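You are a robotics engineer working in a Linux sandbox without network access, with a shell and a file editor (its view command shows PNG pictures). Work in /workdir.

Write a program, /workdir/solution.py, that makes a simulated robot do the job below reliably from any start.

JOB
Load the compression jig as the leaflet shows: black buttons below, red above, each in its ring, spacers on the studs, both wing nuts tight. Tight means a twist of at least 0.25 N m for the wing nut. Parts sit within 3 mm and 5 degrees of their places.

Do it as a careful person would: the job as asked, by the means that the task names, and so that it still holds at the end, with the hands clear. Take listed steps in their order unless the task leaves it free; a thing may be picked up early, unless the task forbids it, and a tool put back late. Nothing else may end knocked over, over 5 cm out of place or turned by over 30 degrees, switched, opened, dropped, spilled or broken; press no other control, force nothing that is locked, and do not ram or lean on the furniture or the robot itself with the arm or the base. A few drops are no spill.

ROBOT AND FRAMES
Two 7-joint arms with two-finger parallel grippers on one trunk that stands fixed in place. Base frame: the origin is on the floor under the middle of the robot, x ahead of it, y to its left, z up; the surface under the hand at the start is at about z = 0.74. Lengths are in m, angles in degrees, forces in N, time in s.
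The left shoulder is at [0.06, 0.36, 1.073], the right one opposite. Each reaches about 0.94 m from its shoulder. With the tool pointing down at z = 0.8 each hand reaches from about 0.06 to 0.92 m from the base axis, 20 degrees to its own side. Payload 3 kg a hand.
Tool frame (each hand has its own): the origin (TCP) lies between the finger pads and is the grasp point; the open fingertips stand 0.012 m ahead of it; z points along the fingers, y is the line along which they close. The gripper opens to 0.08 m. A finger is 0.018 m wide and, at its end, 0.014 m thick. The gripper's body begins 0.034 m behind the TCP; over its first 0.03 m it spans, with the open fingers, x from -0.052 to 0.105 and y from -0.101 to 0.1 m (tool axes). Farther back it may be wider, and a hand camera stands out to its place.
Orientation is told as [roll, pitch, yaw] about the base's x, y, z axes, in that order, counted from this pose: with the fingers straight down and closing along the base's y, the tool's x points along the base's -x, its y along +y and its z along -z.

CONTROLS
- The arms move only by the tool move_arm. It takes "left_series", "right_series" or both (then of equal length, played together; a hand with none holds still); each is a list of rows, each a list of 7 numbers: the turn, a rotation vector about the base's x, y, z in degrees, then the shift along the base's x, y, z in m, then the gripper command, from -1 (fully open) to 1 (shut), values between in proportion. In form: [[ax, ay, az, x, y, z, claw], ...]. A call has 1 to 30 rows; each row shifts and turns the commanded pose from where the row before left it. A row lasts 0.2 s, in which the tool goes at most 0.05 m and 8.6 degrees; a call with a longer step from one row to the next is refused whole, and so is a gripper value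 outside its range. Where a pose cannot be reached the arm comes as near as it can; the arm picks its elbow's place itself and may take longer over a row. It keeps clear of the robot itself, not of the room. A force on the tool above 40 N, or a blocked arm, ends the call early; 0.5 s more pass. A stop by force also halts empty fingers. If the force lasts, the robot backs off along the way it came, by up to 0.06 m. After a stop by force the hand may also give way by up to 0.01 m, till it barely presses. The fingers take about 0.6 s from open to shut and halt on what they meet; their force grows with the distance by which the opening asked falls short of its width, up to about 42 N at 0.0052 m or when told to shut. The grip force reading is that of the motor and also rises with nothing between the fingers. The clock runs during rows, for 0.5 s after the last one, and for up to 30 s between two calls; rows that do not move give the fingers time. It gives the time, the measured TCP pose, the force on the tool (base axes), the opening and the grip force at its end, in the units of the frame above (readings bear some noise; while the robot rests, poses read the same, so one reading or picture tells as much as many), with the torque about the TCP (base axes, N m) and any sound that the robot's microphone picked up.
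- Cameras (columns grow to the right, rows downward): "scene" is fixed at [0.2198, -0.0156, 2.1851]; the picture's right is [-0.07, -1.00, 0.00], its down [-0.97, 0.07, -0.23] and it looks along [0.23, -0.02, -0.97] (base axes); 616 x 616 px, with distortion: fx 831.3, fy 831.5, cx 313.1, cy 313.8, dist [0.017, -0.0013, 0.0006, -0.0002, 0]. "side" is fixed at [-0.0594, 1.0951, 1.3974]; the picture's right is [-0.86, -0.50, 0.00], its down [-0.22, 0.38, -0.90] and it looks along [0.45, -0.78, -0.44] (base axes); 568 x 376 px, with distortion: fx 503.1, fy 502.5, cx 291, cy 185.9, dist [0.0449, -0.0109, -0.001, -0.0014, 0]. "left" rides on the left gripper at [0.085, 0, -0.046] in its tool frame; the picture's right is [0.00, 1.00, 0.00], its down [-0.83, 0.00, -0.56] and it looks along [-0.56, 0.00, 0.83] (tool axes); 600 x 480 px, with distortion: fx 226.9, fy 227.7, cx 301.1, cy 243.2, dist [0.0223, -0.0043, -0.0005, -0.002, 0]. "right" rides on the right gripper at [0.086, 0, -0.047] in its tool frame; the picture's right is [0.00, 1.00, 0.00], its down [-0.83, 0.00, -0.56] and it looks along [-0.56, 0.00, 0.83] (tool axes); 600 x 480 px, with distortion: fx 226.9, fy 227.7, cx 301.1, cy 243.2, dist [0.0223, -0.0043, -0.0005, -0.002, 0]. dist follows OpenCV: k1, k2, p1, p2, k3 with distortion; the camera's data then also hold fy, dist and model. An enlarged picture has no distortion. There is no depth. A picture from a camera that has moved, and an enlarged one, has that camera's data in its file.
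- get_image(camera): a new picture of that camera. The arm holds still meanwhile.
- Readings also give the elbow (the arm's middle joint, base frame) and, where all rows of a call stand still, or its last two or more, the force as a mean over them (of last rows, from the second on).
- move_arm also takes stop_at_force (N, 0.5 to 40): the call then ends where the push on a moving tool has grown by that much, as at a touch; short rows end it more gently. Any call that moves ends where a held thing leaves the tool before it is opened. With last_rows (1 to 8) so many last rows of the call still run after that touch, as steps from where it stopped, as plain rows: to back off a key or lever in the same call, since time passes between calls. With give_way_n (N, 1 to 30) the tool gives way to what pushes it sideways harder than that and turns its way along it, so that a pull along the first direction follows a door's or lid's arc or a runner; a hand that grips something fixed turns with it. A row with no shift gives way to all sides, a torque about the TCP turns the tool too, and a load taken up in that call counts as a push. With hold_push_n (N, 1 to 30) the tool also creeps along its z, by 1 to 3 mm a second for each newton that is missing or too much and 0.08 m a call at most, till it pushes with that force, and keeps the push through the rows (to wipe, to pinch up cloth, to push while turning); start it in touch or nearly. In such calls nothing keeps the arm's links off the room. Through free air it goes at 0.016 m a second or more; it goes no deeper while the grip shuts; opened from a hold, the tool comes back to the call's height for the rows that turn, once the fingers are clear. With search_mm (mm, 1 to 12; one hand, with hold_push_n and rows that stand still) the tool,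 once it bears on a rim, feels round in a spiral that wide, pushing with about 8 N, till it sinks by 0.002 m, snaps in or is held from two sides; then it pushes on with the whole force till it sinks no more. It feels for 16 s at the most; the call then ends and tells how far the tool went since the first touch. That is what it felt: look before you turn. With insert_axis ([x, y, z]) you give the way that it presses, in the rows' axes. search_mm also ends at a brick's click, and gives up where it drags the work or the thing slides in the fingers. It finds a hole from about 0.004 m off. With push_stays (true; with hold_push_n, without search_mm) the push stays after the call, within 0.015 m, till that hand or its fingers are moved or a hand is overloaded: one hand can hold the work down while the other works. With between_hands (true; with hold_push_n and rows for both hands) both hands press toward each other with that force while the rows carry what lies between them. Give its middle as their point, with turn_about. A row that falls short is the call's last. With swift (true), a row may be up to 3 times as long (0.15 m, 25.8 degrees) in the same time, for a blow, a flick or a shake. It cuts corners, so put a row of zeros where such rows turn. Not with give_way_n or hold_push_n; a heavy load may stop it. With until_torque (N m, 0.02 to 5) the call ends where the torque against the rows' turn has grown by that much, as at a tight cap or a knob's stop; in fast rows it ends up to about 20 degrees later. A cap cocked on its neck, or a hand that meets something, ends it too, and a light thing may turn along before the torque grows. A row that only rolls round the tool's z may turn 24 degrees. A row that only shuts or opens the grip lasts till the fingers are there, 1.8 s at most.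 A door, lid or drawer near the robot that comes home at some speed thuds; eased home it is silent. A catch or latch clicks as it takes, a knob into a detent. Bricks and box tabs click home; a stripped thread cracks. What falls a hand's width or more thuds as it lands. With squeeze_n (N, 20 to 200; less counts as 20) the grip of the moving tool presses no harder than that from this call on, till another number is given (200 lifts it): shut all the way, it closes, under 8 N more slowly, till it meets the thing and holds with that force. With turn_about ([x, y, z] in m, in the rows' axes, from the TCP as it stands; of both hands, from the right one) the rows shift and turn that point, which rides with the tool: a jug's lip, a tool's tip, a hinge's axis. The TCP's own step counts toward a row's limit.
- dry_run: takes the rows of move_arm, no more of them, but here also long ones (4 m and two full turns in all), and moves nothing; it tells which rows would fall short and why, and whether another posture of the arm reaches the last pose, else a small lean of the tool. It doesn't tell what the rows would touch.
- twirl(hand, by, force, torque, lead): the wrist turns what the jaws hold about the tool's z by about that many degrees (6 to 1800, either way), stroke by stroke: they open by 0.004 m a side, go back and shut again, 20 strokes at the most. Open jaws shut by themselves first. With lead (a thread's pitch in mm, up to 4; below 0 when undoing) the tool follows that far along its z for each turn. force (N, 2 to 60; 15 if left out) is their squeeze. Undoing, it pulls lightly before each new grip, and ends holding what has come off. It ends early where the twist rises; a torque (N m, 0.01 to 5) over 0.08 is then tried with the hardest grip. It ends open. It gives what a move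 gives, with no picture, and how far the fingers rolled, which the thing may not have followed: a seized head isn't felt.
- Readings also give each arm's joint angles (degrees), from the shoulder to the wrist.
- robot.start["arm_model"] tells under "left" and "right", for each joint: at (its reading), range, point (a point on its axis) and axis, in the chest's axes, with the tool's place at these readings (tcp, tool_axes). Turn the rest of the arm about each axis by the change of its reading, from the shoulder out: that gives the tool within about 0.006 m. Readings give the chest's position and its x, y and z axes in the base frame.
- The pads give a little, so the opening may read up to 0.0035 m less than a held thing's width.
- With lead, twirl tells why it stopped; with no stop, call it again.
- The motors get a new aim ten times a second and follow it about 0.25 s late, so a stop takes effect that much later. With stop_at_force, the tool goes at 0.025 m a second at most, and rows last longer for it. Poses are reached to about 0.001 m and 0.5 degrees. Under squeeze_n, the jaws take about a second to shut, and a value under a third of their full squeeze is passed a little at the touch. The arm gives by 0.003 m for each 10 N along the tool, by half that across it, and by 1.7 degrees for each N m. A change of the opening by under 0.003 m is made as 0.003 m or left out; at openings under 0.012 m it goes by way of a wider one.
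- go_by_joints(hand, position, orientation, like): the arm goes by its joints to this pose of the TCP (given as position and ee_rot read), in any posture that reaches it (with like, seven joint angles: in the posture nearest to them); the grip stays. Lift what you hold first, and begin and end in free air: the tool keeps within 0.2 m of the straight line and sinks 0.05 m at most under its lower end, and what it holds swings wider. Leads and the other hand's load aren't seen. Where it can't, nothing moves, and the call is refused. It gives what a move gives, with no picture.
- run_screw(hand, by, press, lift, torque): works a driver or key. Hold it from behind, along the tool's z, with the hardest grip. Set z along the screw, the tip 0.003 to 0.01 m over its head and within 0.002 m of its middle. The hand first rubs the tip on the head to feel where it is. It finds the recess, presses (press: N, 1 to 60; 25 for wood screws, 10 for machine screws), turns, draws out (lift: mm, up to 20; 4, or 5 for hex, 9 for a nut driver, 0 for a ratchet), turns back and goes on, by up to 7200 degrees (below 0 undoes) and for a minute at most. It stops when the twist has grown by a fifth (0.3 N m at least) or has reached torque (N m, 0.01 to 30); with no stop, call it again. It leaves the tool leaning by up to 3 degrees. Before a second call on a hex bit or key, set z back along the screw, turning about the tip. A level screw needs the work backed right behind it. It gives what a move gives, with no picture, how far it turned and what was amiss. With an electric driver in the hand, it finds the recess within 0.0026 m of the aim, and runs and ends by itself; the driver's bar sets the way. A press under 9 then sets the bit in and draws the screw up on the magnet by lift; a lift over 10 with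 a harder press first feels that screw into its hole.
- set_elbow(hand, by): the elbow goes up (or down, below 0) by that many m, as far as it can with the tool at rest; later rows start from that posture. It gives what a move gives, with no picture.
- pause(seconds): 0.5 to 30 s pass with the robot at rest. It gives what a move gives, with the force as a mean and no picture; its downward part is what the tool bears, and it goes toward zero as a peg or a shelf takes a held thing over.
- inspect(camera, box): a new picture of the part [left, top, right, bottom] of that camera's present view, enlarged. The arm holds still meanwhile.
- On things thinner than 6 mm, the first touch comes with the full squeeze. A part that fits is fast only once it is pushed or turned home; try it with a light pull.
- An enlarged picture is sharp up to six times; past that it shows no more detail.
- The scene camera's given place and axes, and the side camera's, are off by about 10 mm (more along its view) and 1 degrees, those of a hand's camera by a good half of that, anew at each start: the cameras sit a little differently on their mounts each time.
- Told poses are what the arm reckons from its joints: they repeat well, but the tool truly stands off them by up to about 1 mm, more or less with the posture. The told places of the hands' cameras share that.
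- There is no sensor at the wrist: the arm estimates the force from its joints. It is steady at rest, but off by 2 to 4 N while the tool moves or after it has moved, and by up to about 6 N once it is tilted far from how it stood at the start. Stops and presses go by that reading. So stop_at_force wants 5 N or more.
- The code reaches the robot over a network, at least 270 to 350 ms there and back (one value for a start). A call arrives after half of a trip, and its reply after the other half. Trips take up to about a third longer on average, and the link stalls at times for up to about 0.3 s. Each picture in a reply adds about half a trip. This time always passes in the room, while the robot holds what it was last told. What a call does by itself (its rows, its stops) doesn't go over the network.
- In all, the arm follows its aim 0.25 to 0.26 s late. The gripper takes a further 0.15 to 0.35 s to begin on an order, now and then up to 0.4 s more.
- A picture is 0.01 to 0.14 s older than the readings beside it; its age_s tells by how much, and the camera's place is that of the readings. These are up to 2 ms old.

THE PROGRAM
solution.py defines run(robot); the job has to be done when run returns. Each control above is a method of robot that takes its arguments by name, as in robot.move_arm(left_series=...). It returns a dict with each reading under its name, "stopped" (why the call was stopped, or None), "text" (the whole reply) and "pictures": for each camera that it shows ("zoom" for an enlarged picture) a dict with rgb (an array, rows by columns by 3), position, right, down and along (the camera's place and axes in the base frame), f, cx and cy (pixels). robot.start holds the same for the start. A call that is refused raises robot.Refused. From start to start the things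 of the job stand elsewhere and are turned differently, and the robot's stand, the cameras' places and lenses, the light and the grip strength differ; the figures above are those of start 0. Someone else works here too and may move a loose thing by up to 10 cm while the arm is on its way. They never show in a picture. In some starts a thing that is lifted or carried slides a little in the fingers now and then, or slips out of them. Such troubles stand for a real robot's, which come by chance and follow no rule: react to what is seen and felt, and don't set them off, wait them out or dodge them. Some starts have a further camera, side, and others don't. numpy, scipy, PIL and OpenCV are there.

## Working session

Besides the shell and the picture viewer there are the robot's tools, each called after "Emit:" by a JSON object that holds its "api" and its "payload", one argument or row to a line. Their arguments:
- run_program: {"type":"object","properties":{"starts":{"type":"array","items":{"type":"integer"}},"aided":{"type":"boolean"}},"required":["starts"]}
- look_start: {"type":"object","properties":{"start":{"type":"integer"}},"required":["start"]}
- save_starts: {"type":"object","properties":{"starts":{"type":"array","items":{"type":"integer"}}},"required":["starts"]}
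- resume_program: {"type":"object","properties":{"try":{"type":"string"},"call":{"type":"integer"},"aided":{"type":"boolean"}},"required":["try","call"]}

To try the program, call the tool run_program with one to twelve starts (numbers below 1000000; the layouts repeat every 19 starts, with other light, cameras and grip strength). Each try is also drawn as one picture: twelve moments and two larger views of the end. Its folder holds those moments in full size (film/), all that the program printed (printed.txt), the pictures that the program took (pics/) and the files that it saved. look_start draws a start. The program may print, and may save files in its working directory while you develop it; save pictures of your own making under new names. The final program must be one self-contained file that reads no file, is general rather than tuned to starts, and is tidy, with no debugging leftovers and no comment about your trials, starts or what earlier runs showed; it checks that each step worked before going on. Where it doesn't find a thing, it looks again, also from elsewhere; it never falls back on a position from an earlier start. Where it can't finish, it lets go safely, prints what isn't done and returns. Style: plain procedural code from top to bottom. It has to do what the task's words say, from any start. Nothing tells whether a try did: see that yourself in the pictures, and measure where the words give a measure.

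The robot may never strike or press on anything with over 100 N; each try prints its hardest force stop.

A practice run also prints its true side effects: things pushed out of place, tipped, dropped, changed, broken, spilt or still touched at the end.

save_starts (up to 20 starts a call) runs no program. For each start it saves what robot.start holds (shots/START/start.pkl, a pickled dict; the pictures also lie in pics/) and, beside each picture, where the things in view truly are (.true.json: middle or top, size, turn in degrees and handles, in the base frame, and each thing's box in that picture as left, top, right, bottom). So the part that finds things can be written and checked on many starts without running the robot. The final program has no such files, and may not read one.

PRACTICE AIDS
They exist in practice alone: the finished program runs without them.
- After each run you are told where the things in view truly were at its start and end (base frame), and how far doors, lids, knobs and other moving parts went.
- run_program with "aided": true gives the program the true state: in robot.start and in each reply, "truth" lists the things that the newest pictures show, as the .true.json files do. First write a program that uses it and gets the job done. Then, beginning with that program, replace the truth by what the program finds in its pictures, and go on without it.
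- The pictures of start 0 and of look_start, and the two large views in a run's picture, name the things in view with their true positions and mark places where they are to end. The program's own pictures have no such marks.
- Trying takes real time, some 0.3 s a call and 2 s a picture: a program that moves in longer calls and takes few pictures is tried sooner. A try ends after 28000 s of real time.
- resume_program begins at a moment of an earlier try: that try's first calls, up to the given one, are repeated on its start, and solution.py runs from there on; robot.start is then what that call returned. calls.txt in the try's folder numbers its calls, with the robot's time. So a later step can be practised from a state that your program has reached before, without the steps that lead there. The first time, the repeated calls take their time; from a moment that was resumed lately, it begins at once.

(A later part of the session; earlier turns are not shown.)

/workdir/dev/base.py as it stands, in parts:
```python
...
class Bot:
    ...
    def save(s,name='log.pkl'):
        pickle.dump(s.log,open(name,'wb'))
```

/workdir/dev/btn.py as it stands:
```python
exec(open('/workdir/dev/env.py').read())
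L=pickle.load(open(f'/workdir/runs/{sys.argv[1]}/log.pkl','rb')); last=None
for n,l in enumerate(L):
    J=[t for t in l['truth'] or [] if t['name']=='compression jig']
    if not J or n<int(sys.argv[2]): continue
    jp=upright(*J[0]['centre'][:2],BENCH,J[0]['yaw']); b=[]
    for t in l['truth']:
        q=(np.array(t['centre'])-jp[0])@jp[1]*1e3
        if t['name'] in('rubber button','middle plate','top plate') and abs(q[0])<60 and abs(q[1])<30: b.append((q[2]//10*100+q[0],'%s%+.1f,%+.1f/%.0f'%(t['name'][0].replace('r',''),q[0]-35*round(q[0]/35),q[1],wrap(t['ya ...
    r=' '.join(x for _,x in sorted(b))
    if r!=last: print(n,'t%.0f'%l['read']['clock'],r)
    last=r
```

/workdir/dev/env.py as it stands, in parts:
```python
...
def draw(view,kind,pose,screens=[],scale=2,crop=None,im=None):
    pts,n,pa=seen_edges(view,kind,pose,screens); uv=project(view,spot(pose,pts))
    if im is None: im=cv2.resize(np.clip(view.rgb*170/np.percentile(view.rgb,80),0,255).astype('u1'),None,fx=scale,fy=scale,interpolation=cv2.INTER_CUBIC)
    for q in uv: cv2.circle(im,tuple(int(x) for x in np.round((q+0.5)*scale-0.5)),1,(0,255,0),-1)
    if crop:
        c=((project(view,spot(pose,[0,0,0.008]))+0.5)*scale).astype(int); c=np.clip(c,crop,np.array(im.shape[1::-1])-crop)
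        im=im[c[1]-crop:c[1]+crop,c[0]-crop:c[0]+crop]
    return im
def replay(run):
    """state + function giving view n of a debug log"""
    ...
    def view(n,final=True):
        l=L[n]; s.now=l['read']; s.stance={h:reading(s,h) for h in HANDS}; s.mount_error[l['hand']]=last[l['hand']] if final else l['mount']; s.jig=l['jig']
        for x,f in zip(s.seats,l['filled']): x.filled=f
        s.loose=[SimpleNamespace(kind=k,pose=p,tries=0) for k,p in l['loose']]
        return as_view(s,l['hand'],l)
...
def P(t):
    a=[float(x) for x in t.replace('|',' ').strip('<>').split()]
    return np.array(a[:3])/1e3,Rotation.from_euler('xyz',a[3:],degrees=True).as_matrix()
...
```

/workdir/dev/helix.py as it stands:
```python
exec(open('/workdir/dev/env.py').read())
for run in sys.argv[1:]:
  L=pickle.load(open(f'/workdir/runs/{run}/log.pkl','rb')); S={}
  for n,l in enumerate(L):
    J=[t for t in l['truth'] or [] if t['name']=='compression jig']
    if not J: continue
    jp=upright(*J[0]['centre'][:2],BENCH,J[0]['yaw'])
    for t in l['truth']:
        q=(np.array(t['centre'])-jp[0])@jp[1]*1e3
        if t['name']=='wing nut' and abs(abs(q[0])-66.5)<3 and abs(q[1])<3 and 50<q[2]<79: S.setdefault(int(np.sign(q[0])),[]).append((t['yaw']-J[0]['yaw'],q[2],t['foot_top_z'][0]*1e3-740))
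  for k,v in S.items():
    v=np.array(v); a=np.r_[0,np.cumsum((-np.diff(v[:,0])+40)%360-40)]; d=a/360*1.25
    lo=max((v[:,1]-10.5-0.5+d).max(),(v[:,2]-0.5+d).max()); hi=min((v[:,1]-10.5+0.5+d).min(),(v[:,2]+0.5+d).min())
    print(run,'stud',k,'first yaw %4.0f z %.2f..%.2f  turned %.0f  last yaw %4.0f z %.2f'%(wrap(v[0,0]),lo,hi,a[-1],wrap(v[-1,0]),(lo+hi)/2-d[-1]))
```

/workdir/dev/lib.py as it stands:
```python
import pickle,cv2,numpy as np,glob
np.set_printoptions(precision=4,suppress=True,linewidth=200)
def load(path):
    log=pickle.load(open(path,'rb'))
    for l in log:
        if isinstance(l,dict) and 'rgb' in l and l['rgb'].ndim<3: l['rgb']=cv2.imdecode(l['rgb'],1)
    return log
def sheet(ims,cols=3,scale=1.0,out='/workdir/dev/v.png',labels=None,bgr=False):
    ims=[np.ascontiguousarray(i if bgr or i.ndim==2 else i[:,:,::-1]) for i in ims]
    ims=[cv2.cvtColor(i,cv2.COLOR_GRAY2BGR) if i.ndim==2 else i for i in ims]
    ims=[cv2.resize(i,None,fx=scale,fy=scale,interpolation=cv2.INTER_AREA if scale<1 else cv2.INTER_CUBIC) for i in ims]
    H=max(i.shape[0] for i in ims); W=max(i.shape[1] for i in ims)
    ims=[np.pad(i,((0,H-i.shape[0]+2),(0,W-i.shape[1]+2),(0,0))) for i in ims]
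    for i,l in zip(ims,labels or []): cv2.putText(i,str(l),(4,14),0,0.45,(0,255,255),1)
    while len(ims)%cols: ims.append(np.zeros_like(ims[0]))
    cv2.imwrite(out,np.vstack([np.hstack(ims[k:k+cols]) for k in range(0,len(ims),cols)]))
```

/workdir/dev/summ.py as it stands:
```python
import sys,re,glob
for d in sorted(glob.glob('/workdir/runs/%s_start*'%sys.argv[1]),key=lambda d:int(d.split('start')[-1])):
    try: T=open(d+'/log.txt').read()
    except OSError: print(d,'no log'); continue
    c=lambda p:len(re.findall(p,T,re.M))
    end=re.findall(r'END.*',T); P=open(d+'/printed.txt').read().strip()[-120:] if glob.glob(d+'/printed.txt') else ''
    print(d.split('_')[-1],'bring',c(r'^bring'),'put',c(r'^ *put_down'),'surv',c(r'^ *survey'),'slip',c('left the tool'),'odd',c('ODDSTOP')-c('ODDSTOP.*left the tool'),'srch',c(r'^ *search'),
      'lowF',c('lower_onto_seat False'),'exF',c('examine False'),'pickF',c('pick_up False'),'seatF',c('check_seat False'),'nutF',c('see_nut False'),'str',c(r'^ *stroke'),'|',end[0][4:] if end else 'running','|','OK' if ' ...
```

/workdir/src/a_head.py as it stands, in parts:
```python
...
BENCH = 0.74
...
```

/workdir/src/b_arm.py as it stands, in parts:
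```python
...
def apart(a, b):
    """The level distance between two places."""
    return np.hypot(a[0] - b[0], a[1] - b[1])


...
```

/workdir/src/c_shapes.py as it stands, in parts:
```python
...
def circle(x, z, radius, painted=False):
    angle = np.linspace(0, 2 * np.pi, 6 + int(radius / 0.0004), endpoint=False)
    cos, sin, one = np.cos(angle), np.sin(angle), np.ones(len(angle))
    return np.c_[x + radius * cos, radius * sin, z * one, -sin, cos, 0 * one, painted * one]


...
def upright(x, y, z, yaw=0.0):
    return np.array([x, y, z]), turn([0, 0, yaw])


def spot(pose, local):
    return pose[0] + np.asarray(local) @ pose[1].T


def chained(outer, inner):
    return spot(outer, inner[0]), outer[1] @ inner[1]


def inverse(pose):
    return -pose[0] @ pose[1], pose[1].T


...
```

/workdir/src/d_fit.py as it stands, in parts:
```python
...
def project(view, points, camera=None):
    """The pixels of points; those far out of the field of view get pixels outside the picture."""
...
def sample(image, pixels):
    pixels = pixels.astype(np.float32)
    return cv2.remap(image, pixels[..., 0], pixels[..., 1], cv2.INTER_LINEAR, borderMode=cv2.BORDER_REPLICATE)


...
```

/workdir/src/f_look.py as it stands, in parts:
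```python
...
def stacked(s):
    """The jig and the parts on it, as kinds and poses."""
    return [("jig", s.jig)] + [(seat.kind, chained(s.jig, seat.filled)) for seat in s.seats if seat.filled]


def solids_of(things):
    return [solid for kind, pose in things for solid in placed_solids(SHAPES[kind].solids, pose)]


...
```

Emit:
{"api": "run_program", "payload": {
  "starts": [0,2,4,5,7,8],
  "aided": true
}}

```text
start 0: the program ran to its end; ended at 1049 s after 483 calls; force stops 1, the hardest at 40 N; side effects: none; picture: runs/026_start0/film.png
truly, at the start (base frame, m): compression jig middle [0.568, 0.0, 0.776], turned -90.0 degrees; spacer ring middle [0.652, 0.491, 0.745], turned -90.0 degrees; spacer ring middle [0.471, 0.454, 0.745], turned 112.0 degrees; rubber button middle [0.476, -0.139, 0.746], turned 69.0 degrees; rubber button middle [0.443, 0.035, 0.746], turned 162.0 degrees; rubber button middle [0.564, -0.408, 0.746], turned -111.0 degrees; middle plate middle [0.554, 0.252, 0.758], turned -108.0 degrees; spacer ring middle [0.436, 0.317, 0.745], turned -177.0 degrees; spacer ring middle [0.698, 0.102, 0.745], turned -150.0 degrees; rubber button middle [0.705, 0.053, 0.746], turned 174.0 degrees; rubber button middle [0.624, -0.404, 0.746], turned 157.0 degrees; rubber button middle [0.653, -0.019, 0.746], turned 79.0 degrees; top plate middle [0.63, 0.228, 0.758], turned -108.0 degrees; wing nut middle [0.481, -0.205, 0.75], turned -50.0 degrees; wing nut middle [0.655, -0.102, 0.75], turned 50.0 degrees; plate rest middle [0.592, 0.24, 0.747], turned -108.0 degrees
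truly, at the end (base frame, m): compression jig middle [0.566, -0.001, 0.776], turned -89.0 degrees; spacer ring middle [0.564, 0.066, 0.783], turned -134.0 degrees; spacer ring middle [0.568, -0.068, 0.783], turned 52.0 degrees; rubber button middle [0.567, -0.036, 0.764], turned 85.0 degrees; rubber button middle [0.566, 0.0, 0.764], turned 174.0 degrees; rubber button middle [0.566, 0.034, 0.764], turned -50.0 degrees; middle plate middle [0.566, -0.001, 0.774], turned -89.0 degrees; spacer ring middle [0.564, 0.066, 0.763], turned 168.0 degrees; spacer ring middle [0.567, -0.068, 0.763], turned -126.0 degrees; rubber button middle [0.567, -0.035, 0.784], turned 130.0 degrees; rubber button middle [0.566, 0.035, 0.784], turned -157.0 degrees; rubber button middle [0.566, 0.0, 0.784], turned 6.0 degrees; top plate middle [0.565, 0.0, 0.794], turned -89.0 degrees; wing nut middle [0.564, 0.066, 0.809], turned 101.0 degrees; wing nut middle [0.567, -0.068, 0.809], turned -76.0 degrees
The jig is loaded and both wing nuts are tight.

start 2: the program ran to its end; ended at 1080 s after 506 calls; force stops 0; side effects: none; picture: runs/026_start2/film.png
truly, at the start (base frame, m): compression jig middle [0.6, 0.024, 0.776], turned 179.0 degrees; spacer ring middle [0.619, 0.257, 0.745], turned 99.0 degrees; spacer ring middle [0.741, 0.394, 0.745], turned 64.0 degrees; rubber button middle [0.701, -0.394, 0.746], turned -57.0 degrees; rubber button middle [0.509, -0.088, 0.746], turned 81.0 degrees; rubber button middle [0.777, 0.023, 0.746], turned -170.0 degrees; middle plate middle [0.719, 0.207, 0.758], turned -94.0 degrees; spacer ring middle [0.883, 0.13, 0.745], turned 17.0 degrees; spacer ring middle [0.659, 0.34, 0.745], turned 154.0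 degrees; rubber button middle [0.623, 0.176, 0.746], turned -143.0 degrees; rubber button middle [0.592, -0.085, 0.746], turned -84.0 degrees; rubber button middle [0.533, -0.379, 0.746], turned 23.0 degrees; top plate middle [0.799, 0.201, 0.758], turned -94.0 degrees; wing nut middle [0.733, -0.123, 0.75], turned -170.0 degrees; wing nut middle [0.84, -0.225, 0.75], turned -159.0 degrees; plate rest middle [0.759, 0.204, 0.747], turned -94.0 degrees
truly, at the end (base frame, m): compression jig middle [0.596, 0.02, 0.776], turned 176.0 degrees; spacer ring middle [0.529, 0.025, 0.763], turned 64.0 degrees; spacer ring middle [0.529, 0.025, 0.783], turned 30.0 degrees; rubber button middle [0.562, 0.022, 0.764], turned -105.0 degrees; rubber button middle [0.596, 0.02, 0.764], turned -148.0 degrees; rubber button middle [0.631, 0.018, 0.764], turned -129.0 degrees; middle plate middle [0.595, 0.02, 0.774], turned -4.0 degrees; spacer ring middle [0.662, 0.015, 0.763], turned 102.0 degrees; spacer ring middle [0.662, 0.016, 0.783], turned -149.0 degrees; rubber button middle [0.632, 0.018, 0.784], turned -86.0 degrees; rubber button middle [0.596, 0.02, 0.784], turned -105.0 degrees; rubber button middle [0.561, 0.022, 0.784], turned -26.0 degrees; top plate middle [0.596, 0.021, 0.794], turned -3.0 degrees; wing nut middle [0.663, 0.016, 0.809], turned 133.0 degrees; wing nut middle [0.529, 0.024, 0.809], turned -17.0 degrees
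The jig is loaded and both wing nuts are tight.

start 4: the program ran to its end; ended at 451 s after 235 calls; force stops 0; side effects: none; picture: runs/026_start4/film.png
truly, at the start (base frame, m): compression jig middle [0.518, 0.0, 0.776], turned -90.0 degrees; spacer ring middle [0.603, 0.417, 0.745], turned -44.0 degrees; spacer ring middle [0.65, 0.332, 0.745], turned 156.0 degrees; rubber button middle [0.588, -0.215, 0.746], turned -1.0 degrees; rubber button middle [0.397, -0.364, 0.746], turned -14.0 degrees; rubber button middle [0.658, 0.011, 0.746], turned -37.0 degrees; middle plate middle [0.466, 0.279, 0.758], turned -114.0 degrees; spacer ring middle [0.653, 0.404, 0.745], turned -12.0 degrees; spacer ring middle [0.411, 0.027, 0.745], turned 107.0 degrees; rubber button middle [0.45, -0.104, 0.746], turned -104.0 degrees; rubber button middle [0.584, -0.378, 0.746], turned -173.0 degrees; rubber button middle [0.404, -0.299, 0.746], turned 51.0 degrees; top plate middle [0.539, 0.247, 0.758], turned -114.0 degrees; wing nut middle [0.628, -0.271, 0.75], turned -62.0 degrees; wing nut middle [0.385, -0.048, 0.75], turned 88.0 degrees; plate rest middle [0.502, 0.263, 0.747], turned -114.0 degrees
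truly, at the end (base frame, m): compression jig middle [0.518, 0.0, 0.776], turned -90.0 degrees; spacer ring middle [0.518, -0.068, 0.783], turned -89.0 degrees; spacer ring middle [0.518, 0.067, 0.763], turned 109.0 degrees; rubber button middle [0.518, -0.036, 0.764], turned -17.0 degrees; rubber button middle [0.519, 0.035, 0.764], turned 31.0 degrees; rubber button middle [0.517, -0.001, 0.764], turned 171.0 degrees; middle plate middle [0.517, 0.0, 0.774], turned -90.0 degrees; spacer ring middle [0.522, -0.101, 0.745], turned -58.0 degrees; spacer ring middle [0.518, -0.067, 0.763], turned 122.0 degrees; rubber button middle [0.45, -0.104, 0.746], turned -104.0 degrees; rubber button middle [0.584, -0.378, 0.746], turned -173.0 degrees; rubber button middle [0.404, -0.299, 0.746], turned 51.0 degrees; top plate middle [0.539, 0.247, 0.758], turned -114.0 degrees; wing nut middle [0.628, -0.271, 0.75], turned -62.0 degrees; wing nut middle [0.385, -0.048, 0.75], turned 88.0 degrees
Not done: a part (spacer) cannot be taken. Parts not in place: spacer, red, red, red, top, nut, nut. The wing nuts are not tight.

start 5: the program ran to its end; ended at 967 s after 463 calls; force stops 0; side effects: none; picture: runs/026_start5/film.png
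truly, at the start (base frame, m): compression jig middle [0.567, 0.012, 0.776], turned -85.0 degrees; spacer ring middle [0.573, 0.381, 0.745], turned 123.0 degrees; spacer ring middle [0.658, 0.051, 0.745], turned 43.0 degrees; rubber button middle [0.675, -0.017, 0.746], turned 15.0 degrees; rubber button middle [0.72, -0.267, 0.746], turned -166.0 degrees; rubber button middle [0.681, -0.143, 0.746], turned -29.0 degrees; middle plate middle [0.708, 0.232, 0.758], turned -105.0 degrees; spacer ring middle [0.787, 0.346, 0.745], turned -51.0 degrees; spacer ring middle [0.579, 0.331, 0.745], turned -43.0 degrees; rubber button middle [0.731, 0.014, 0.746], turned -114.0 degrees; rubber button middle [0.739, -0.199, 0.746], turned -104.0 degrees; rubber button middle [0.659, -0.228, 0.746], turned -133.0 degrees; top plate middle [0.786, 0.211, 0.758], turned -105.0 degrees; wing nut middle [0.848, -0.131, 0.75], turned -153.0 degrees; wing nut middle [0.477, -0.161, 0.75], turned 51.0 degrees; plate rest middle [0.747, 0.221, 0.747], turned -105.0 degrees
truly, at the end (base frame, m): compression jig middle [0.568, 0.012, 0.776], turned -82.0 degrees; spacer ring middle [0.577, -0.055, 0.783], turned 85.0 degrees; spacer ring middle [0.577, -0.054, 0.763], turned 20.0 degrees; rubber button middle [0.567, 0.013, 0.764], turned 53.0 degrees; rubber button middle [0.563, 0.047, 0.764], turned -173.0 degrees; rubber button middle [0.573, -0.022, 0.764], turned -36.0 degrees; middle plate middle [0.567, 0.012, 0.774], turned -82.0 degrees; spacer ring middle [0.558, 0.078, 0.783], turned -148.0 degrees; spacer ring middle [0.559, 0.078, 0.763], turned -65.0 degrees; rubber button middle [0.567, 0.011, 0.784], turned -121.0 degrees; rubber button middle [0.564, 0.046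, 0.784], turned -66.0 degrees; rubber button middle [0.573, -0.023, 0.784], turned -94.0 degrees; top plate middle [0.567, 0.012, 0.795], turned -82.0 degrees; wing nut middle [0.558, 0.078, 0.809], turned -161.0 degrees; wing nut middle [0.577, -0.054, 0.809], turned -117.0 degrees
The jig is loaded and both wing nuts are tight.

start 7: the program ran to its end; ended at 1066 s after 500 calls; force stops 0; side effects: none; picture: runs/026_start7/film.png
truly, at the start (base frame, m): compression jig middle [0.659, -0.129, 0.776], turned -136.0 degrees; spacer ring middle [0.865, 0.04, 0.745], turned -63.0 degrees; spacer ring middle [0.685, 0.0, 0.745], turned 37.0 degrees; rubber button middle [0.494, -0.446, 0.746], turned 87.0 degrees; rubber button middle [0.756, -0.293, 0.746], turned -157.0 degrees; rubber button middle [0.711, -0.361, 0.746], turned -137.0 degrees; middle plate middle [0.715, 0.128, 0.758], turned -89.0 degrees; spacer ring middle [0.623, 0.057, 0.745], turned 165.0 degrees; spacer ring middle [0.649, 0.138, 0.745], turned -94.0 degrees; rubber button middle [0.845, -0.224, 0.746], turned 76.0 degrees; rubber button middle [0.737, 0.004, 0.746], turned -110.0 degrees; rubber button middle [0.798, -0.024, 0.746], turned 156.0 degrees; top plate middle [0.795, 0.129, 0.758], turned -89.0 degrees; wing nut middle [0.529, -0.261, 0.75], turned 95.0 degrees; wing nut middle [0.701, -0.487, 0.75], turned 38.0 degrees; plate rest middle [0.755, 0.129, 0.747], turned -89.0 degrees
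truly, at the end (base frame, m): compression jig middle [0.656, -0.129, 0.776], turned -135.0 degrees; spacer ring middle [0.703, -0.082, 0.783], turned -139.0 degrees; spacer ring middle [0.609, -0.177, 0.763], turned 50.0 degrees; rubber button middle [0.682, -0.104, 0.764], turned 106.0 degrees; rubber button middle [0.656, -0.13, 0.764], turned -143.0 degrees; rubber button middle [0.631, -0.154, 0.764], turned -123.0 degrees; middle plate middle [0.656, -0.129, 0.774], turned -135.0 degrees; spacer ring middle [0.704, -0.082, 0.763], turned 134.0 degrees; spacer ring middle [0.609, -0.176, 0.783], turned -94.0 degrees; rubber button middle [0.681, -0.105, 0.784], turned 76.0 degrees; rubber button middle [0.656, -0.129, 0.784], turned -170.0 degrees; rubber button middle [0.632, -0.154, 0.784], turned 142.0 degrees; top plate middle [0.656, -0.128, 0.794], turned -136.0 degrees; wing nut middle [0.609, -0.176, 0.809], turned -167.0 degrees; wing nut middle [0.704, -0.082, 0.809], turned -50.0 degrees
The jig is loaded and both wing nuts are tight.

start 8: the program ran to its end; ended at 1014 s after 481 calls; force stops 0; side effects: none; picture: runs/026_start8/film.png
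truly, at the start (base frame, m): compression jig middle [0.686, 0.068, 0.776], turned -61.0 degrees; spacer ring middle [0.519, 0.259, 0.745], turned 41.0 degrees; spacer ring middle [0.775, 0.274, 0.745], turned -72.0 degrees; rubber button middle [0.792, -0.095, 0.746], turned 78.0 degrees; rubber button middle [0.53, -0.025, 0.746], turned 35.0 degrees; rubber button middle [0.584, -0.067, 0.746], turned 94.0 degrees; middle plate middle [0.613, 0.265, 0.758], turned -90.0 degrees; spacer ring middle [0.652, 0.399, 0.745], turned -126.0 degrees; spacer ring middle [0.763, 0.354, 0.745], turned 77.0 degrees; rubber button middle [0.761, -0.199, 0.746], turned -144.0 degrees; rubber button middle [0.747, -0.323, 0.746], turned -114.0 degrees; rubber button middle [0.476, -0.163, 0.746], turned -83.0 degrees; top plate middle [0.693, 0.265, 0.758], turned -90.0 degrees; wing nut middle [0.528, -0.101, 0.75], turned -38.0 degrees; wing nut middle [0.676, -0.278, 0.75], turned 104.0 degrees; plate rest middle [0.653, 0.265, 0.747], turned -90.0 degrees
truly, at the end (base frame, m): compression jig middle [0.678, 0.064, 0.776], turned -58.0 degrees; spacer ring middle [0.643, 0.121, 0.763], turned 44.0 degrees; spacer ring middle [0.713, 0.007, 0.763], turned -103.0 degrees; rubber button middle [0.696, 0.037, 0.764], turned 126.0 degrees; rubber button middle [0.659, 0.094, 0.764], turned 83.0 degrees; rubber button middle [0.679, 0.066, 0.764], turned 127.0 degrees; middle plate middle [0.677, 0.065, 0.774], turned -58.0 degrees; spacer ring middle [0.643, 0.121, 0.783], turned -139.0 degrees; spacer ring middle [0.713, 0.007, 0.783], turned 18.0 degrees; rubber button middle [0.677, 0.065, 0.784], turned -81.0 degrees; rubber button middle [0.665, 0.094, 0.784],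 turned -41.0 degrees; rubber button middle [0.696, 0.037, 0.784], turned -36.0 degrees; top plate middle [0.678, 0.065, 0.794], turned -57.0 degrees; wing nut middle [0.714, 0.007, 0.809], turned 42.0 degrees; wing nut middle [0.643, 0.121, 0.809], turned -34.0 degrees
The jig is loaded and both wing nuts are tight.
```

```bash
cd /workdir; ls runs/026_start8; python3 dev/summ.py 026; grep -h ODDSTOP runs/026_*/log.txt | cut -c1-220; python3 dev/helix.py 026_start{0,2,5,7,8} | cut -c5-; n=$(grep -n "^tighten" runs/026_start8/log.txt | cut -d: -f1); tail -n +$n runs/026_start8/log.txt | grep -E "spin|gauge|fit.*nut" | sed -E 's/ at \[.*\] w/ w/; s/^ +//; s/-0\.0/0/g; s/tilt 0//' | cut -c1-120
```

```text
calls.txt
film
film.png
log.pkl
log.txt
pics
printed.txt
solution.py
start0 bring 17 put 1 surv 1 slip 3 odd 1 srch 2 lowF 0 exF 0 pickF 0 seatF 0 nutF 0 str 26 | sim 1049 s, real 514 s, 483 calls | OK
start2 bring 18 put 2 surv 1 slip 0 odd 0 srch 2 lowF 0 exF 1 pickF 1 seatF 0 nutF 0 str 27 | sim 1079 s, real 528 s, 506 calls | OK
start4 bring 25 put 3 surv 1 slip 3 odd 0 srch 0 lowF 0 exF 0 pickF 0 seatF 2 nutF 0 str 0 | sim 451 s, real 199 s, 235 calls |  a part (spacer) cannot be taken. Parts not in place: spacer, red, red, red, top, nut, nut. The wing nuts are not tight.
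start5 bring 16 put 2 surv 0 slip 0 odd 0 srch 1 lowF 0 exF 0 pickF 0 seatF 0 nutF 0 str 25 | sim 967 s, real 475 s, 463 calls | OK
start7 bring 17 put 1 surv 2 slip 6 odd 0 srch 1 lowF 0 exF 0 pickF 0 seatF 1 nutF 0 str 25 | sim 1066 s, real 537 s, 500 calls | OK
start8 bring 16 put 1 surv 0 slip 0 odd 0 srch 2 lowF 0 exF 0 pickF 0 seatF 3 nutF 0 str 26 | sim 1014 s, real 514 s, 481 calls | OK
      ODDSTOP @37 t88 stopped in row 5 (right hand): the held thing left the tool; the commanded pose is now the measured one [660.1 50.6 855.2|-0.3 -0.1 90.0] [450.1 599.9 1049.8|0.0 -0.2 -13.3]
      ODDSTOP @66 t152 stopped in row 2 (right hand): the force on the tool passed its limit at 40 N (the readings are from after the stop); the commanded pose is now the me [568.5 -65.8 779.3|-0.1 -0.1 90.2] [450.0 599.
      ODDSTOP @164 t324 stopped in row 7 (right hand): the held thing left the tool; the commanded pose is now the measured one [519.0 -69.1 854.4|0.1 0.4 89.8] [450.0 600.0 1050.3|-0.1 0.0 -13.6]
      ODDSTOP @97 t192 stopped in row 8 (right hand): the held thing left the tool; the commanded pose is now the measured one [571.6 -305.2 854.9|0.1 0.3 35.4] [450.0 599.7 1050.1|0.0 0.0 -13.5]
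      ODDSTOP @311 t636 stopped in row 11 (right hand): the held thing left the tool; the commanded pose is now the measured one [703.9 -306.8 855.6|-0.1 0.2 93.9] [450.4 599.8 1049.8|0.0 0.1 -13.5]
start0 stud 1 first yaw   67 z 64.94..65.00  turned 1854  last yaw   13 z 58.53
start0 stud -1 first yaw -129 z 65.72..65.84  turned 2148  last yaw -117 z 58.32
start2 stud -1 first yaw  -39 z 65.75..65.86  turned 2157  last yaw  -36 z 58.32
start2 stud 1 first yaw  -40 z 64.84..64.97  turned 1953  last yaw  167 z 58.12
start5 stud 1 first yaw   35 z 64.84..64.96  turned 1864  last yaw  -29 z 58.43
start5 stud -1 first yaw -128 z 65.76..65.83  turned 2111  last yaw  -79 z 58.46
start7 stud 1 first yaw   81 z 64.87..64.97  turned 1863  last yaw   18 z 58.45
start7 stud -1 first yaw   58 z 65.78..65.89  turned 2133  last yaw   85 z 58.43
start8 stud 1 first yaw -161 z 65.86..65.00  turned 2263  last yaw   96 z 57.57
start8 stud -1 first yaw   19 z 65.79..65.84  turned 2100  last yaw   79 z 58.52
gauge_nuts  (seat(nut -66 <-66.5 0.1 59.8|0 0 20.0>) seat(nut 66 <66.5 0.1 59.6|-0.1 0.0 28.4>))  @390
fit (v96) nut -> (<715.1 8.3 800.5|-0.1 0 141.2> 0.68) vs truth [-0.9 -0.8 -1. ]  yaw 141.0
fit (v96) nut -> (<646.2 122.3 799.1|0 0.2 156.3> 0.644) vs truth [ 0.1 -0.7 -1.4]  yaw 149.0
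-> gauge_nuts None
fit (v97) nut -> (<714.7 8.5 799.5|-0.1 0 141.3> 0.8) vs truth [-1.3 -0.5 -2. ]  yaw 141.0
spin  right [0.7147, 0.0085, 0.8145] 180 10 -> False w16.1 F[1.9, -2.4, 2.9] M0.01
fit (v98) nut -> (<714.2 8.3 799.0|0.0 0.0 -39.0> 0.794) vs truth [-1.8  0.3 -1.5]  yaw -39.0
spin  right [0.7142, 0.0083, 0.8145] 180 10 -> False w16.1 F[3.7, -2.7, 1.0] M0.21
fit (v99) nut -> (<714.1 8.0 797.8|0 0 140.9> 0.798) vs truth [-0.9 -0.  -1.7]  yaw 141.0
spin  right [0.7141, 0.008, 0.8145] 180 10 -> False w16.1 F[0.7, -1.3, 3.5] M0.1
fit (v100) nut -> (<645.4 121.7 799.9|-0.1 0.0 -31.2> 0.702) vs truth [-1.6 -1.3 -0.6]  yaw 149.0
spin  right [0.6454, 0.1216, 0.8145] 180 10 -> False w16.1 F[3.0, 3.9, 3.3] M0.13
fit (v101) nut -> (<713.7 8.1 797.5|0.0 0.0 -38.4> 0.812) vs truth [-1.3  0.1 -2. ]  yaw -38.0
spin  right [0.7137, 0.0081, 0.8145] 180 10 -> False w16.1 F[3.4, -3.2, 1.3] M0.1
fit (v102) nut -> (<643.4 124.3 795.3|-0.1 0 149.6> 0.66) vs truth [-2.6  1.2 -4.2]  yaw -32.0
spin  right [0.6435, 0.1243, 0.8145] 158 10 -> False w16.1 F[8.7, -6.4, 1.2] M0.18
fit (v103) nut -> (<713.5 8.0 796.6|-0.1 0 142.2> 0.785) vs truth [-1.5  0.  -1.9]  yaw 142.0
spin  right [0.7135, 0.008, 0.8145] 90 10 -> False w16.1 F[5.3, 0.7, 2.4] M0.29
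fit (v104) nut -> (<643.0 121.0 798.0|-0.1 0.1 -7.9> 0.674) vs truth [-1.9 -1.  -1.5]  yaw 171.0
spin  right [0.643, 0.1209, 0.8145] 90 10 -> False w16.1 F[4.0, 2.7, 1.6] M0.23
fit (v105) nut -> (<713.5 7.7 797.8|0.2 -0.1 58.7> 0.665) vs truth [-1.5 -0.3 -0.7]  yaw 58.0
spin  right [0.7134, 0.0079, 0.8145] 90 10 -> True w16.8 F[1.7, -0.1, 0.5] M0.37
fit (v106) nut -> (<643.3 119.8 799.2|0.1 -0.1 -80.4> 0.576) vs truth [-0.7 -2.2  0.7]  yaw 98.0
spin  right [0.6434, 0.1197, 0.8145] 90 10 -> False w16.8 F[2.7, 2.8, 2.1] M0.26
fit (v107) nut -> (<642.1 119.4 798.8|0.0 0 -167.5> 0.483) vs truth [-0.9 -1.6  0.3]  yaw 21.0
spin  right [0.6421, 0.1193, 0.8145] 90 10 -> True w16.8 F[0.8, 0.0, 1.8] M0.26
```

```bash
cd /workdir && python3 dev/btn.py 026_start8 58 | sed -E 's#/-?[0-9]+##g; s/\.[0-9]//g' | awk '{k=$0; sub(/^[0-9]+ t[0-9]+/,"",k); if(k!=l)print; l=k}' | tail -14; for r in 5 7; do n=$(grep -n "^tighten" runs/026_start$r/log.txt | cut -d: -f1); tail -n +$n runs/026_start$r/log.txt | grep -E "spin" | sed -E 's/ at \[.*\] w/ w/; s/^ +//; s/-0\.0/0/g; s/tilt 0//' | cut -c1-120; done
```

```text
90 t719 +0,-0 -0,+0 -1,+0 m-0,-0 +0,-0 -0,-0 -0,-0 t+0,+0
91 t737 +0,+0 -0,+1 -1,-0 m+0,-0 +0,+0 +0,+0 -0,-0 t+0,+0
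93 t772 +0,-0 -0,+0 -1,-0 m+0,-1 +0,+0 -0,-0 -0,-0 t+0,+0
94 t789 +0,-1 -0,+0 -1,-0 m+0,-1 +0,+0 -0,-0 -0,-0 t+0,+0
95 t807 +0,-0 -0,+1 -0,+0 m+0,-0 +0,-0 +0,+0 -0,-0 t+0,+0
98 t835 +0,-0 -0,+1 -1,-0 m+0,-0 +0,-0 -0,-0 -0,-0 t+0,-0
99 t854 +0,+0 -0,+1 -2,+0 m+0,+0 +0,+0 -1,-0 -1,-0 t+0,+0
100 t874 +0,+0 -0,+0 -1,-0 m+0,+0 +0,+0 -1,-0 -1,-0 t+0,+0
101 t893 -0,-0 -0,+0 -1,-0 m-0,-0 +0,+0 -1,-0 -1,-0 t+0,+0
102 t913 +0,+0 -0,+1 -0,+0 m+0,+0 +0,+0 +0,+0 -0,+0 t+0,+0
103 t931 +0,-0 -0,+0 -1,-1 m+0,-0 +0,+0 -0,-0 -0,-0 t+0,+0
105 t961 +0,+0 -0,+1 -0,-0 m+0,-0 +1,+1 +0,+0 -0,+0 t+0,+0
106 t978 +0,-1 -0,+0 -1,-0 m+0,-1 +3,+1 -0,-0 -0,+0 t+0,+0
107 t997 +0,-0 -0,+1 -1,+0 m+0,+0 +3,+4 -1,-0 -1,+0 t+0,+0
spin  right [0.5761, 054, 0.8145] 180 10 -> False w16.1 F[-3.2, -3.2, -0.3] M0.13
spin  right [0.5764, 0538, 0.8145] 180 10 -> False w16.1 F[-0.9, -5.8, -3.3] M0.07
spin  right [0.576, 0539, 0.8145] 180 10 -> False w16.1 F[2.5, -4.2, -1.2] M0.13
spin  right [0.5593, 0.0786, 0.8145] 180 10 -> False w16.1 F[-3.7, -3.4, 1.6] M0.2
spin  right [0.5772, 0538, 0.8145] 180 10 -> False w16.1 F[-1.9, -6.0, -0.2] M0.31
spin  right [0.559, 0.0786, 0.8145] 117 10 -> False w16.1 F[-1.6, -4.0, 1.6] M0.29
spin  right [0.5773, 0537, 0.8145] 90 10 -> False w17.3 F[1.4, -4.4, -0.5] M0.77
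spin  right [0.559, 0.0777, 0.8145] 90 10 -> True w16.9 F[-0.2, -1.2, 1.4] M0.17
spin  right [0.5774, 0537, 0.8145] 90 10 -> True w17.0 F[0.5, -2.1, -0.7] M0.18
spin  right [0.6094, -0.176, 0.8147] 180 10 -> False w15.8 F[-3.7, 1.6, -0.4] M0.17
spin  right [0.7039, 0822, 0.8148] 180 10 -> False w15.8 F[0.6, 4.2, 0.1] M0.09
spin  right [0.6096, -0.1758, 0.8145] 180 10 -> False w15.8 F[-4.2, -0.2, 1.2] M0.14
spin  right [0.7037, 0818, 0.8145] 180 10 -> False w15.8 F[2.6, 3.0, 1.6] M0.12
spin  right [0.6093, -0.1758, 0.8145] 180 10 -> False w15.8 F[-6.5, -0.6, 3.2] M0.03
spin  right [0.7032, 0819, 0.8145] 175 10 -> False w15.8 F[2.0, 3.2, 1.3] M0.02
spin  right [0.6092, -0.176, 0.8145] 168 10 -> False w15.8 F[-5.1, 1.9, 1.2] M0.27
spin  right [0.6093, -0.1757, 0.8145] 90 10 -> False w16.8 F[-2.0, 0.8, 1.9] M0.45
spin  right [0.7031, 0817, 0.8145] 90 10 -> True w16.2 F[-0.7, -0.1, -0.1] M0.16
spin  right [0.6093, -0.1757, 0.8145] 90 10 -> True w16.8 F[-1.8, 0.9, 0.3] M0.13
```

```bash
cd /workdir && cat > dev/nutz.py <<'EOF'
def nut_heights(L):
    """exact foot heights per view: {view: [(true xy, z)]}, from the helix, counted back from the end"""
    S={}
    for n,l in enumerate(L):
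        J=[t for t in l['truth'] or [] if t['name']=='compression jig']
        if not J: continue
        jp=upright(*J[0]['centre'][:2],BENCH,J[0]['yaw'])
        for t in l['truth']:
            q=(np.array(t['centre'])-jp[0])@jp[1]*1e3
            if t['name']=='wing nut' and abs(abs(q[0])-66.5)<3 and abs(q[1])<3 and 50<q[2]<74: S.setdefault(int(np.sign(q[0])),[]).append((t['yaw']-J[0]['yaw'],q[2],t['foot_top_z'][0]*1e3-740,n,*t['centre'][:2]))
    out={}
    for k,v in S.items():
        v=np.array(v); d=np.r_[0,np.cumsum((-np.diff(v[:,0])+40)%360-40)]/360*1.25
        z0=(max((v[:,1]-11+d).max(),(v[:,2]-0.5+d).max())+min((v[:,1]-10+d).min(),(v[:,2]+0.5+d).min()))/2
        for row,dd in zip(v,d): out.setdefault(int(row[3]),[]).append((row[4:],z0-dd))
    return out
EOF
cat > dev/t7.py <<'EOF'
exec(open('/workdir/dev/env.py').read()); exec(open('/workdir/dev/nutz.py').read())
import re,PIL.Image as I
ims=[]
for st in (0,2,5,7,8):
    run='026_start%d'%st; s,L,view=replay(run); T=open(f'/workdir/runs/{run}/log.txt').read(); H=nut_heights(L)
    g=T[T.index('gauge_nuts'):T.index('-> gauge_nuts')]; F=re.findall(r'fit \(v(\d+)\) (\w+) -> \((<[^>]*>) ([\d.]+)',g); n=int(F[0][0]); jig=P(F[0][2]); v=view(n); im=draw(v,'jig',jig,solids_of(stacked(s)[1:]),scale=2); r=[]
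    for _,k,p,q in F[1:3]:
        p=P(p); z=min(H[n],key=lambda x:apart(x[0],p[0]))[1]; r.append('%.2f (true %.2f) q%s'%(chained(inverse(jig),p)[0][2]*1e3,z,q)); im=draw(v,'nut',p,scale=2,im=im)
    print(st,v.hand,F[0][2:],r,'end',[round(x[1],2) for x in H[max(H)]]); ims.append(im[::-1,::-1][120:480])
I.fromarray(np.vstack([ims[2],ims[3],ims[4]])).save('dev/v.png')
EOF
python3 dev/t7.py
```

```text
0 right ('<566.4 -0.9 739.3|0.1 0.0 91.4>', '0.702') ['60.70 (true 61.22) q0.726', '59.80 (true 60.19) q0.873'] end [np.float64(58.53), np.float64(58.32)]
2 right ('<596.5 22.3 739.4|0.1 -0.1 177.5>', '0.814') ['60.32 (true 60.82) q0.688', '60.18 (true 60.56) q0.708'] end [np.float64(58.32), np.float64(58.12)]
5 right ('<566.4 12.0 739.8|-0.1 -0.0 97.4>', '0.866') ['60.80 (true 61.19) q0.699', '59.30 (true 59.56) q0.754'] end [np.float64(58.43), np.float64(58.46)]
7 right ('<656.3 -128.6 740.0|-0.1 -0.0 44.8>', '0.831') ['60.70 (true 61.18) q0.631', '60.10 (true 60.30) q0.64'] end [np.float64(58.45), np.float64(58.43)]
8 right ('<680.7 65.3 739.7|-0.0 0.0 121.2>', '0.802') ['60.80 (true 61.68) q0.68', '59.40 (true 60.22) q0.644'] end [np.float64(57.57), np.float64(58.52)]
```

View /workdir/dev/v.png

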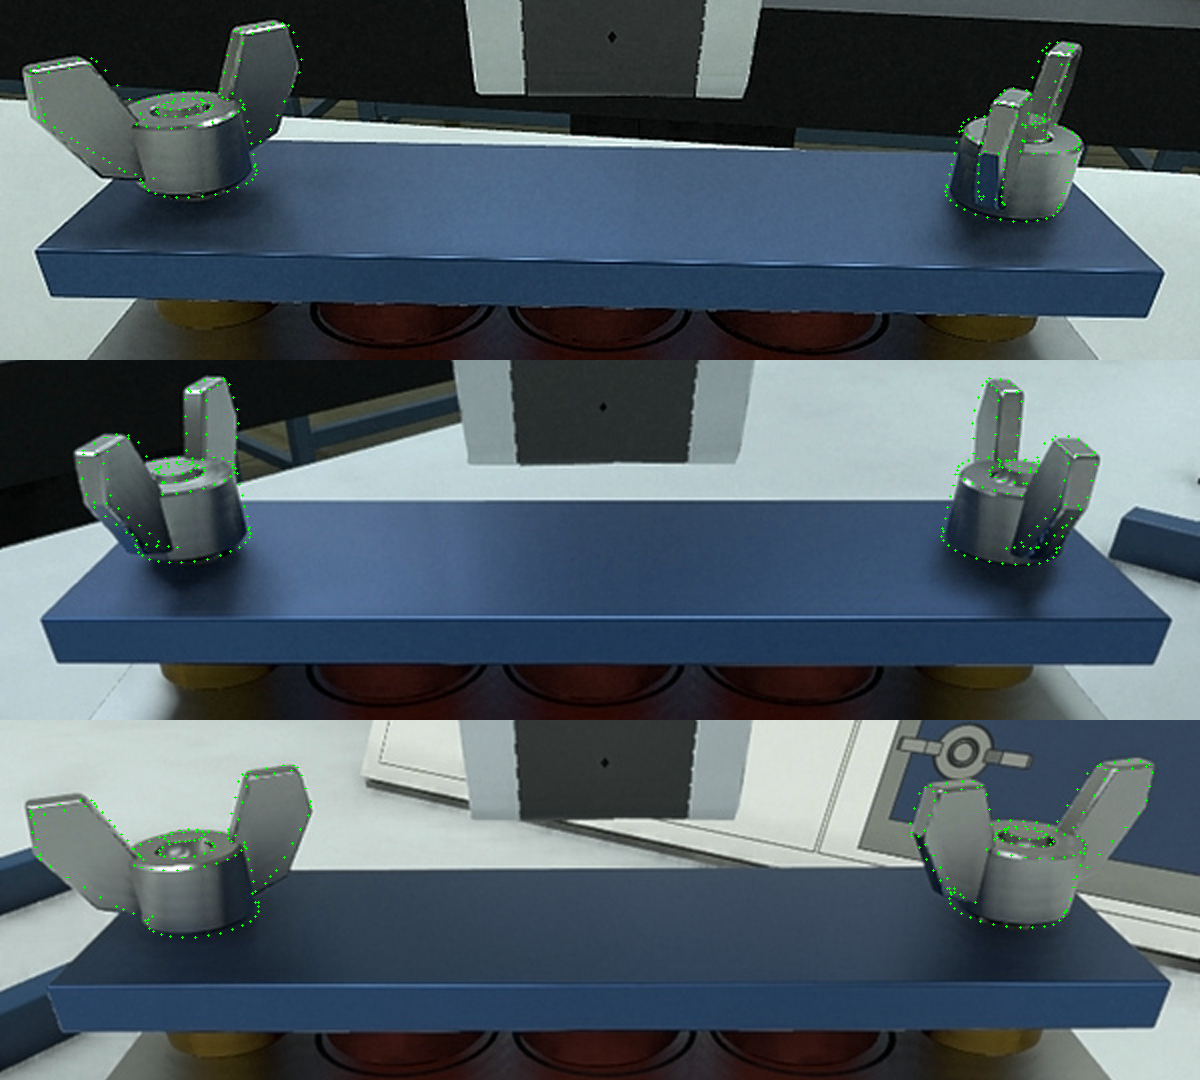

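```bash
cd /workdir && python3 dev/helix.py 017_start0 018_start0 021_start0 021_start1 021_start3 016_start3 016_start1 024_start1 2>&1 | tail -16; for r in 021_start0 021_start3; do echo $r; grep -c . runs/$r/log.txt; grep TELL runs/$r/log.txt | tail -9 | cut -c6-90; done
```

```text
017_start0 stud -1 first yaw   81 z 65.74..65.81  turned 1941  last yaw  -60 z 59.03
018_start0 stud -1 first yaw  -29 z 59.10..59.50  turned 29  last yaw  -58 z 59.20
021_start0 stud 1 first yaw   67 z 64.93..65.00  turned 1942  last yaw  -75 z 58.22
021_start0 stud -1 first yaw -140 z 65.78..65.87  turned 1939  last yaw   81 z 59.09
021_start1 stud 1 first yaw  -39 z 64.93..65.00  turned 1940  last yaw -179 z 58.23
021_start1 stud -1 first yaw  -39 z 65.78..65.84  turned 1940  last yaw -179 z 59.07
021_start3 stud -1 first yaw  143 z 65.80..65.80  turned 1939  last yaw    4 z 59.07
021_start3 stud 1 first yaw  -54 z 64.91..65.00  turned 1941  last yaw  165 z 58.22
016_start3 stud -1 first yaw  141 z 65.98..65.80  turned 2297  last yaw    4 z 57.91
016_start3 stud 1 first yaw  -54 z 64.97..64.95  turned 1782  last yaw  -36 z 58.77
016_start1 stud 1 first yaw   -3 z 65.38..65.23  turned 2118  last yaw   39 z 57.95
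016_start1 stud -1 first yaw  -38 z 65.85..65.82  turned 1991  last yaw  131 z 58.92
024_start1 stud -1 first yaw  102 z 58.78..58.86  turned 226  last yaw -124 z 58.04
024_start1 stud 1 first yaw  -56 z 58.71..58.81  turned 205  last yaw   99 z 58.05
021_start0
458
021_start3
463
```

```bash
cd /workdir && cat > dev/t7.py <<'EOF'
exec(open('/workdir/dev/env.py').read()); exec(open('/workdir/dev/nutz.py').read())
import re,PIL.Image as I
ims=[]
for st in (0,2,5,8):
    run='026_start%d'%st; s,L,view=replay(run); T=open(f'/workdir/runs/{run}/log.txt').read(); H=nut_heights(L)
    g=T[T.index('gauge_nuts'):T.index('-> gauge_nuts')]; F=re.findall(r'fit \(v(\d+)\) (\w+) -> \((<[^>]*>) ([\d.]+)',g); n=int(F[0][0]); jig=P(F[0][2]); v=view(n)
    for _,k,p,q in F[1:3]:
        p=P(p); e=(v.camera[0]-p[0])@p[1]; c=abs(e[1])/np.hypot(*e[:2])
        if c<0.8: continue
        X,Z=np.meshgrid(np.arange(-24,24,0.08),np.arange(24,-4,-0.08)); pts=spot(p,np.dstack([X,X*0+1.8*np.sign(e[1]),Z])/1e3)
        im=np.clip(sample(v.rgb,project(v,pts))*190/np.percentile(v.rgb,85),0,255).astype('u1')
        C=np.array(((7,2),(12,4.5),(21,14.5),(20,21),(11.5,21),(7,11.5)))
        for sg in (1,-1):
            for x,z in C: cv2.circle(im,(int((sg*x+24)/.08),int((24-z)/.08)),2,(255,0,0),-1)
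        for x in range(-20,21,5):
            for z in range(0,21,5): cv2.circle(im,(int((x+24)/.08),int((24-z)/.08)),1,(255,255,0),-1)
        ims.append(im); print(st,round(c,2))
ims=ims[:4]
I.fromarray(np.vstack([np.hstack(ims[:2]),np.hstack(ims[-2:])])).save('dev/v.png')
EOF
python3 dev/t7.py
```

```text
2 0.97
5 0.92
8 0.98
```

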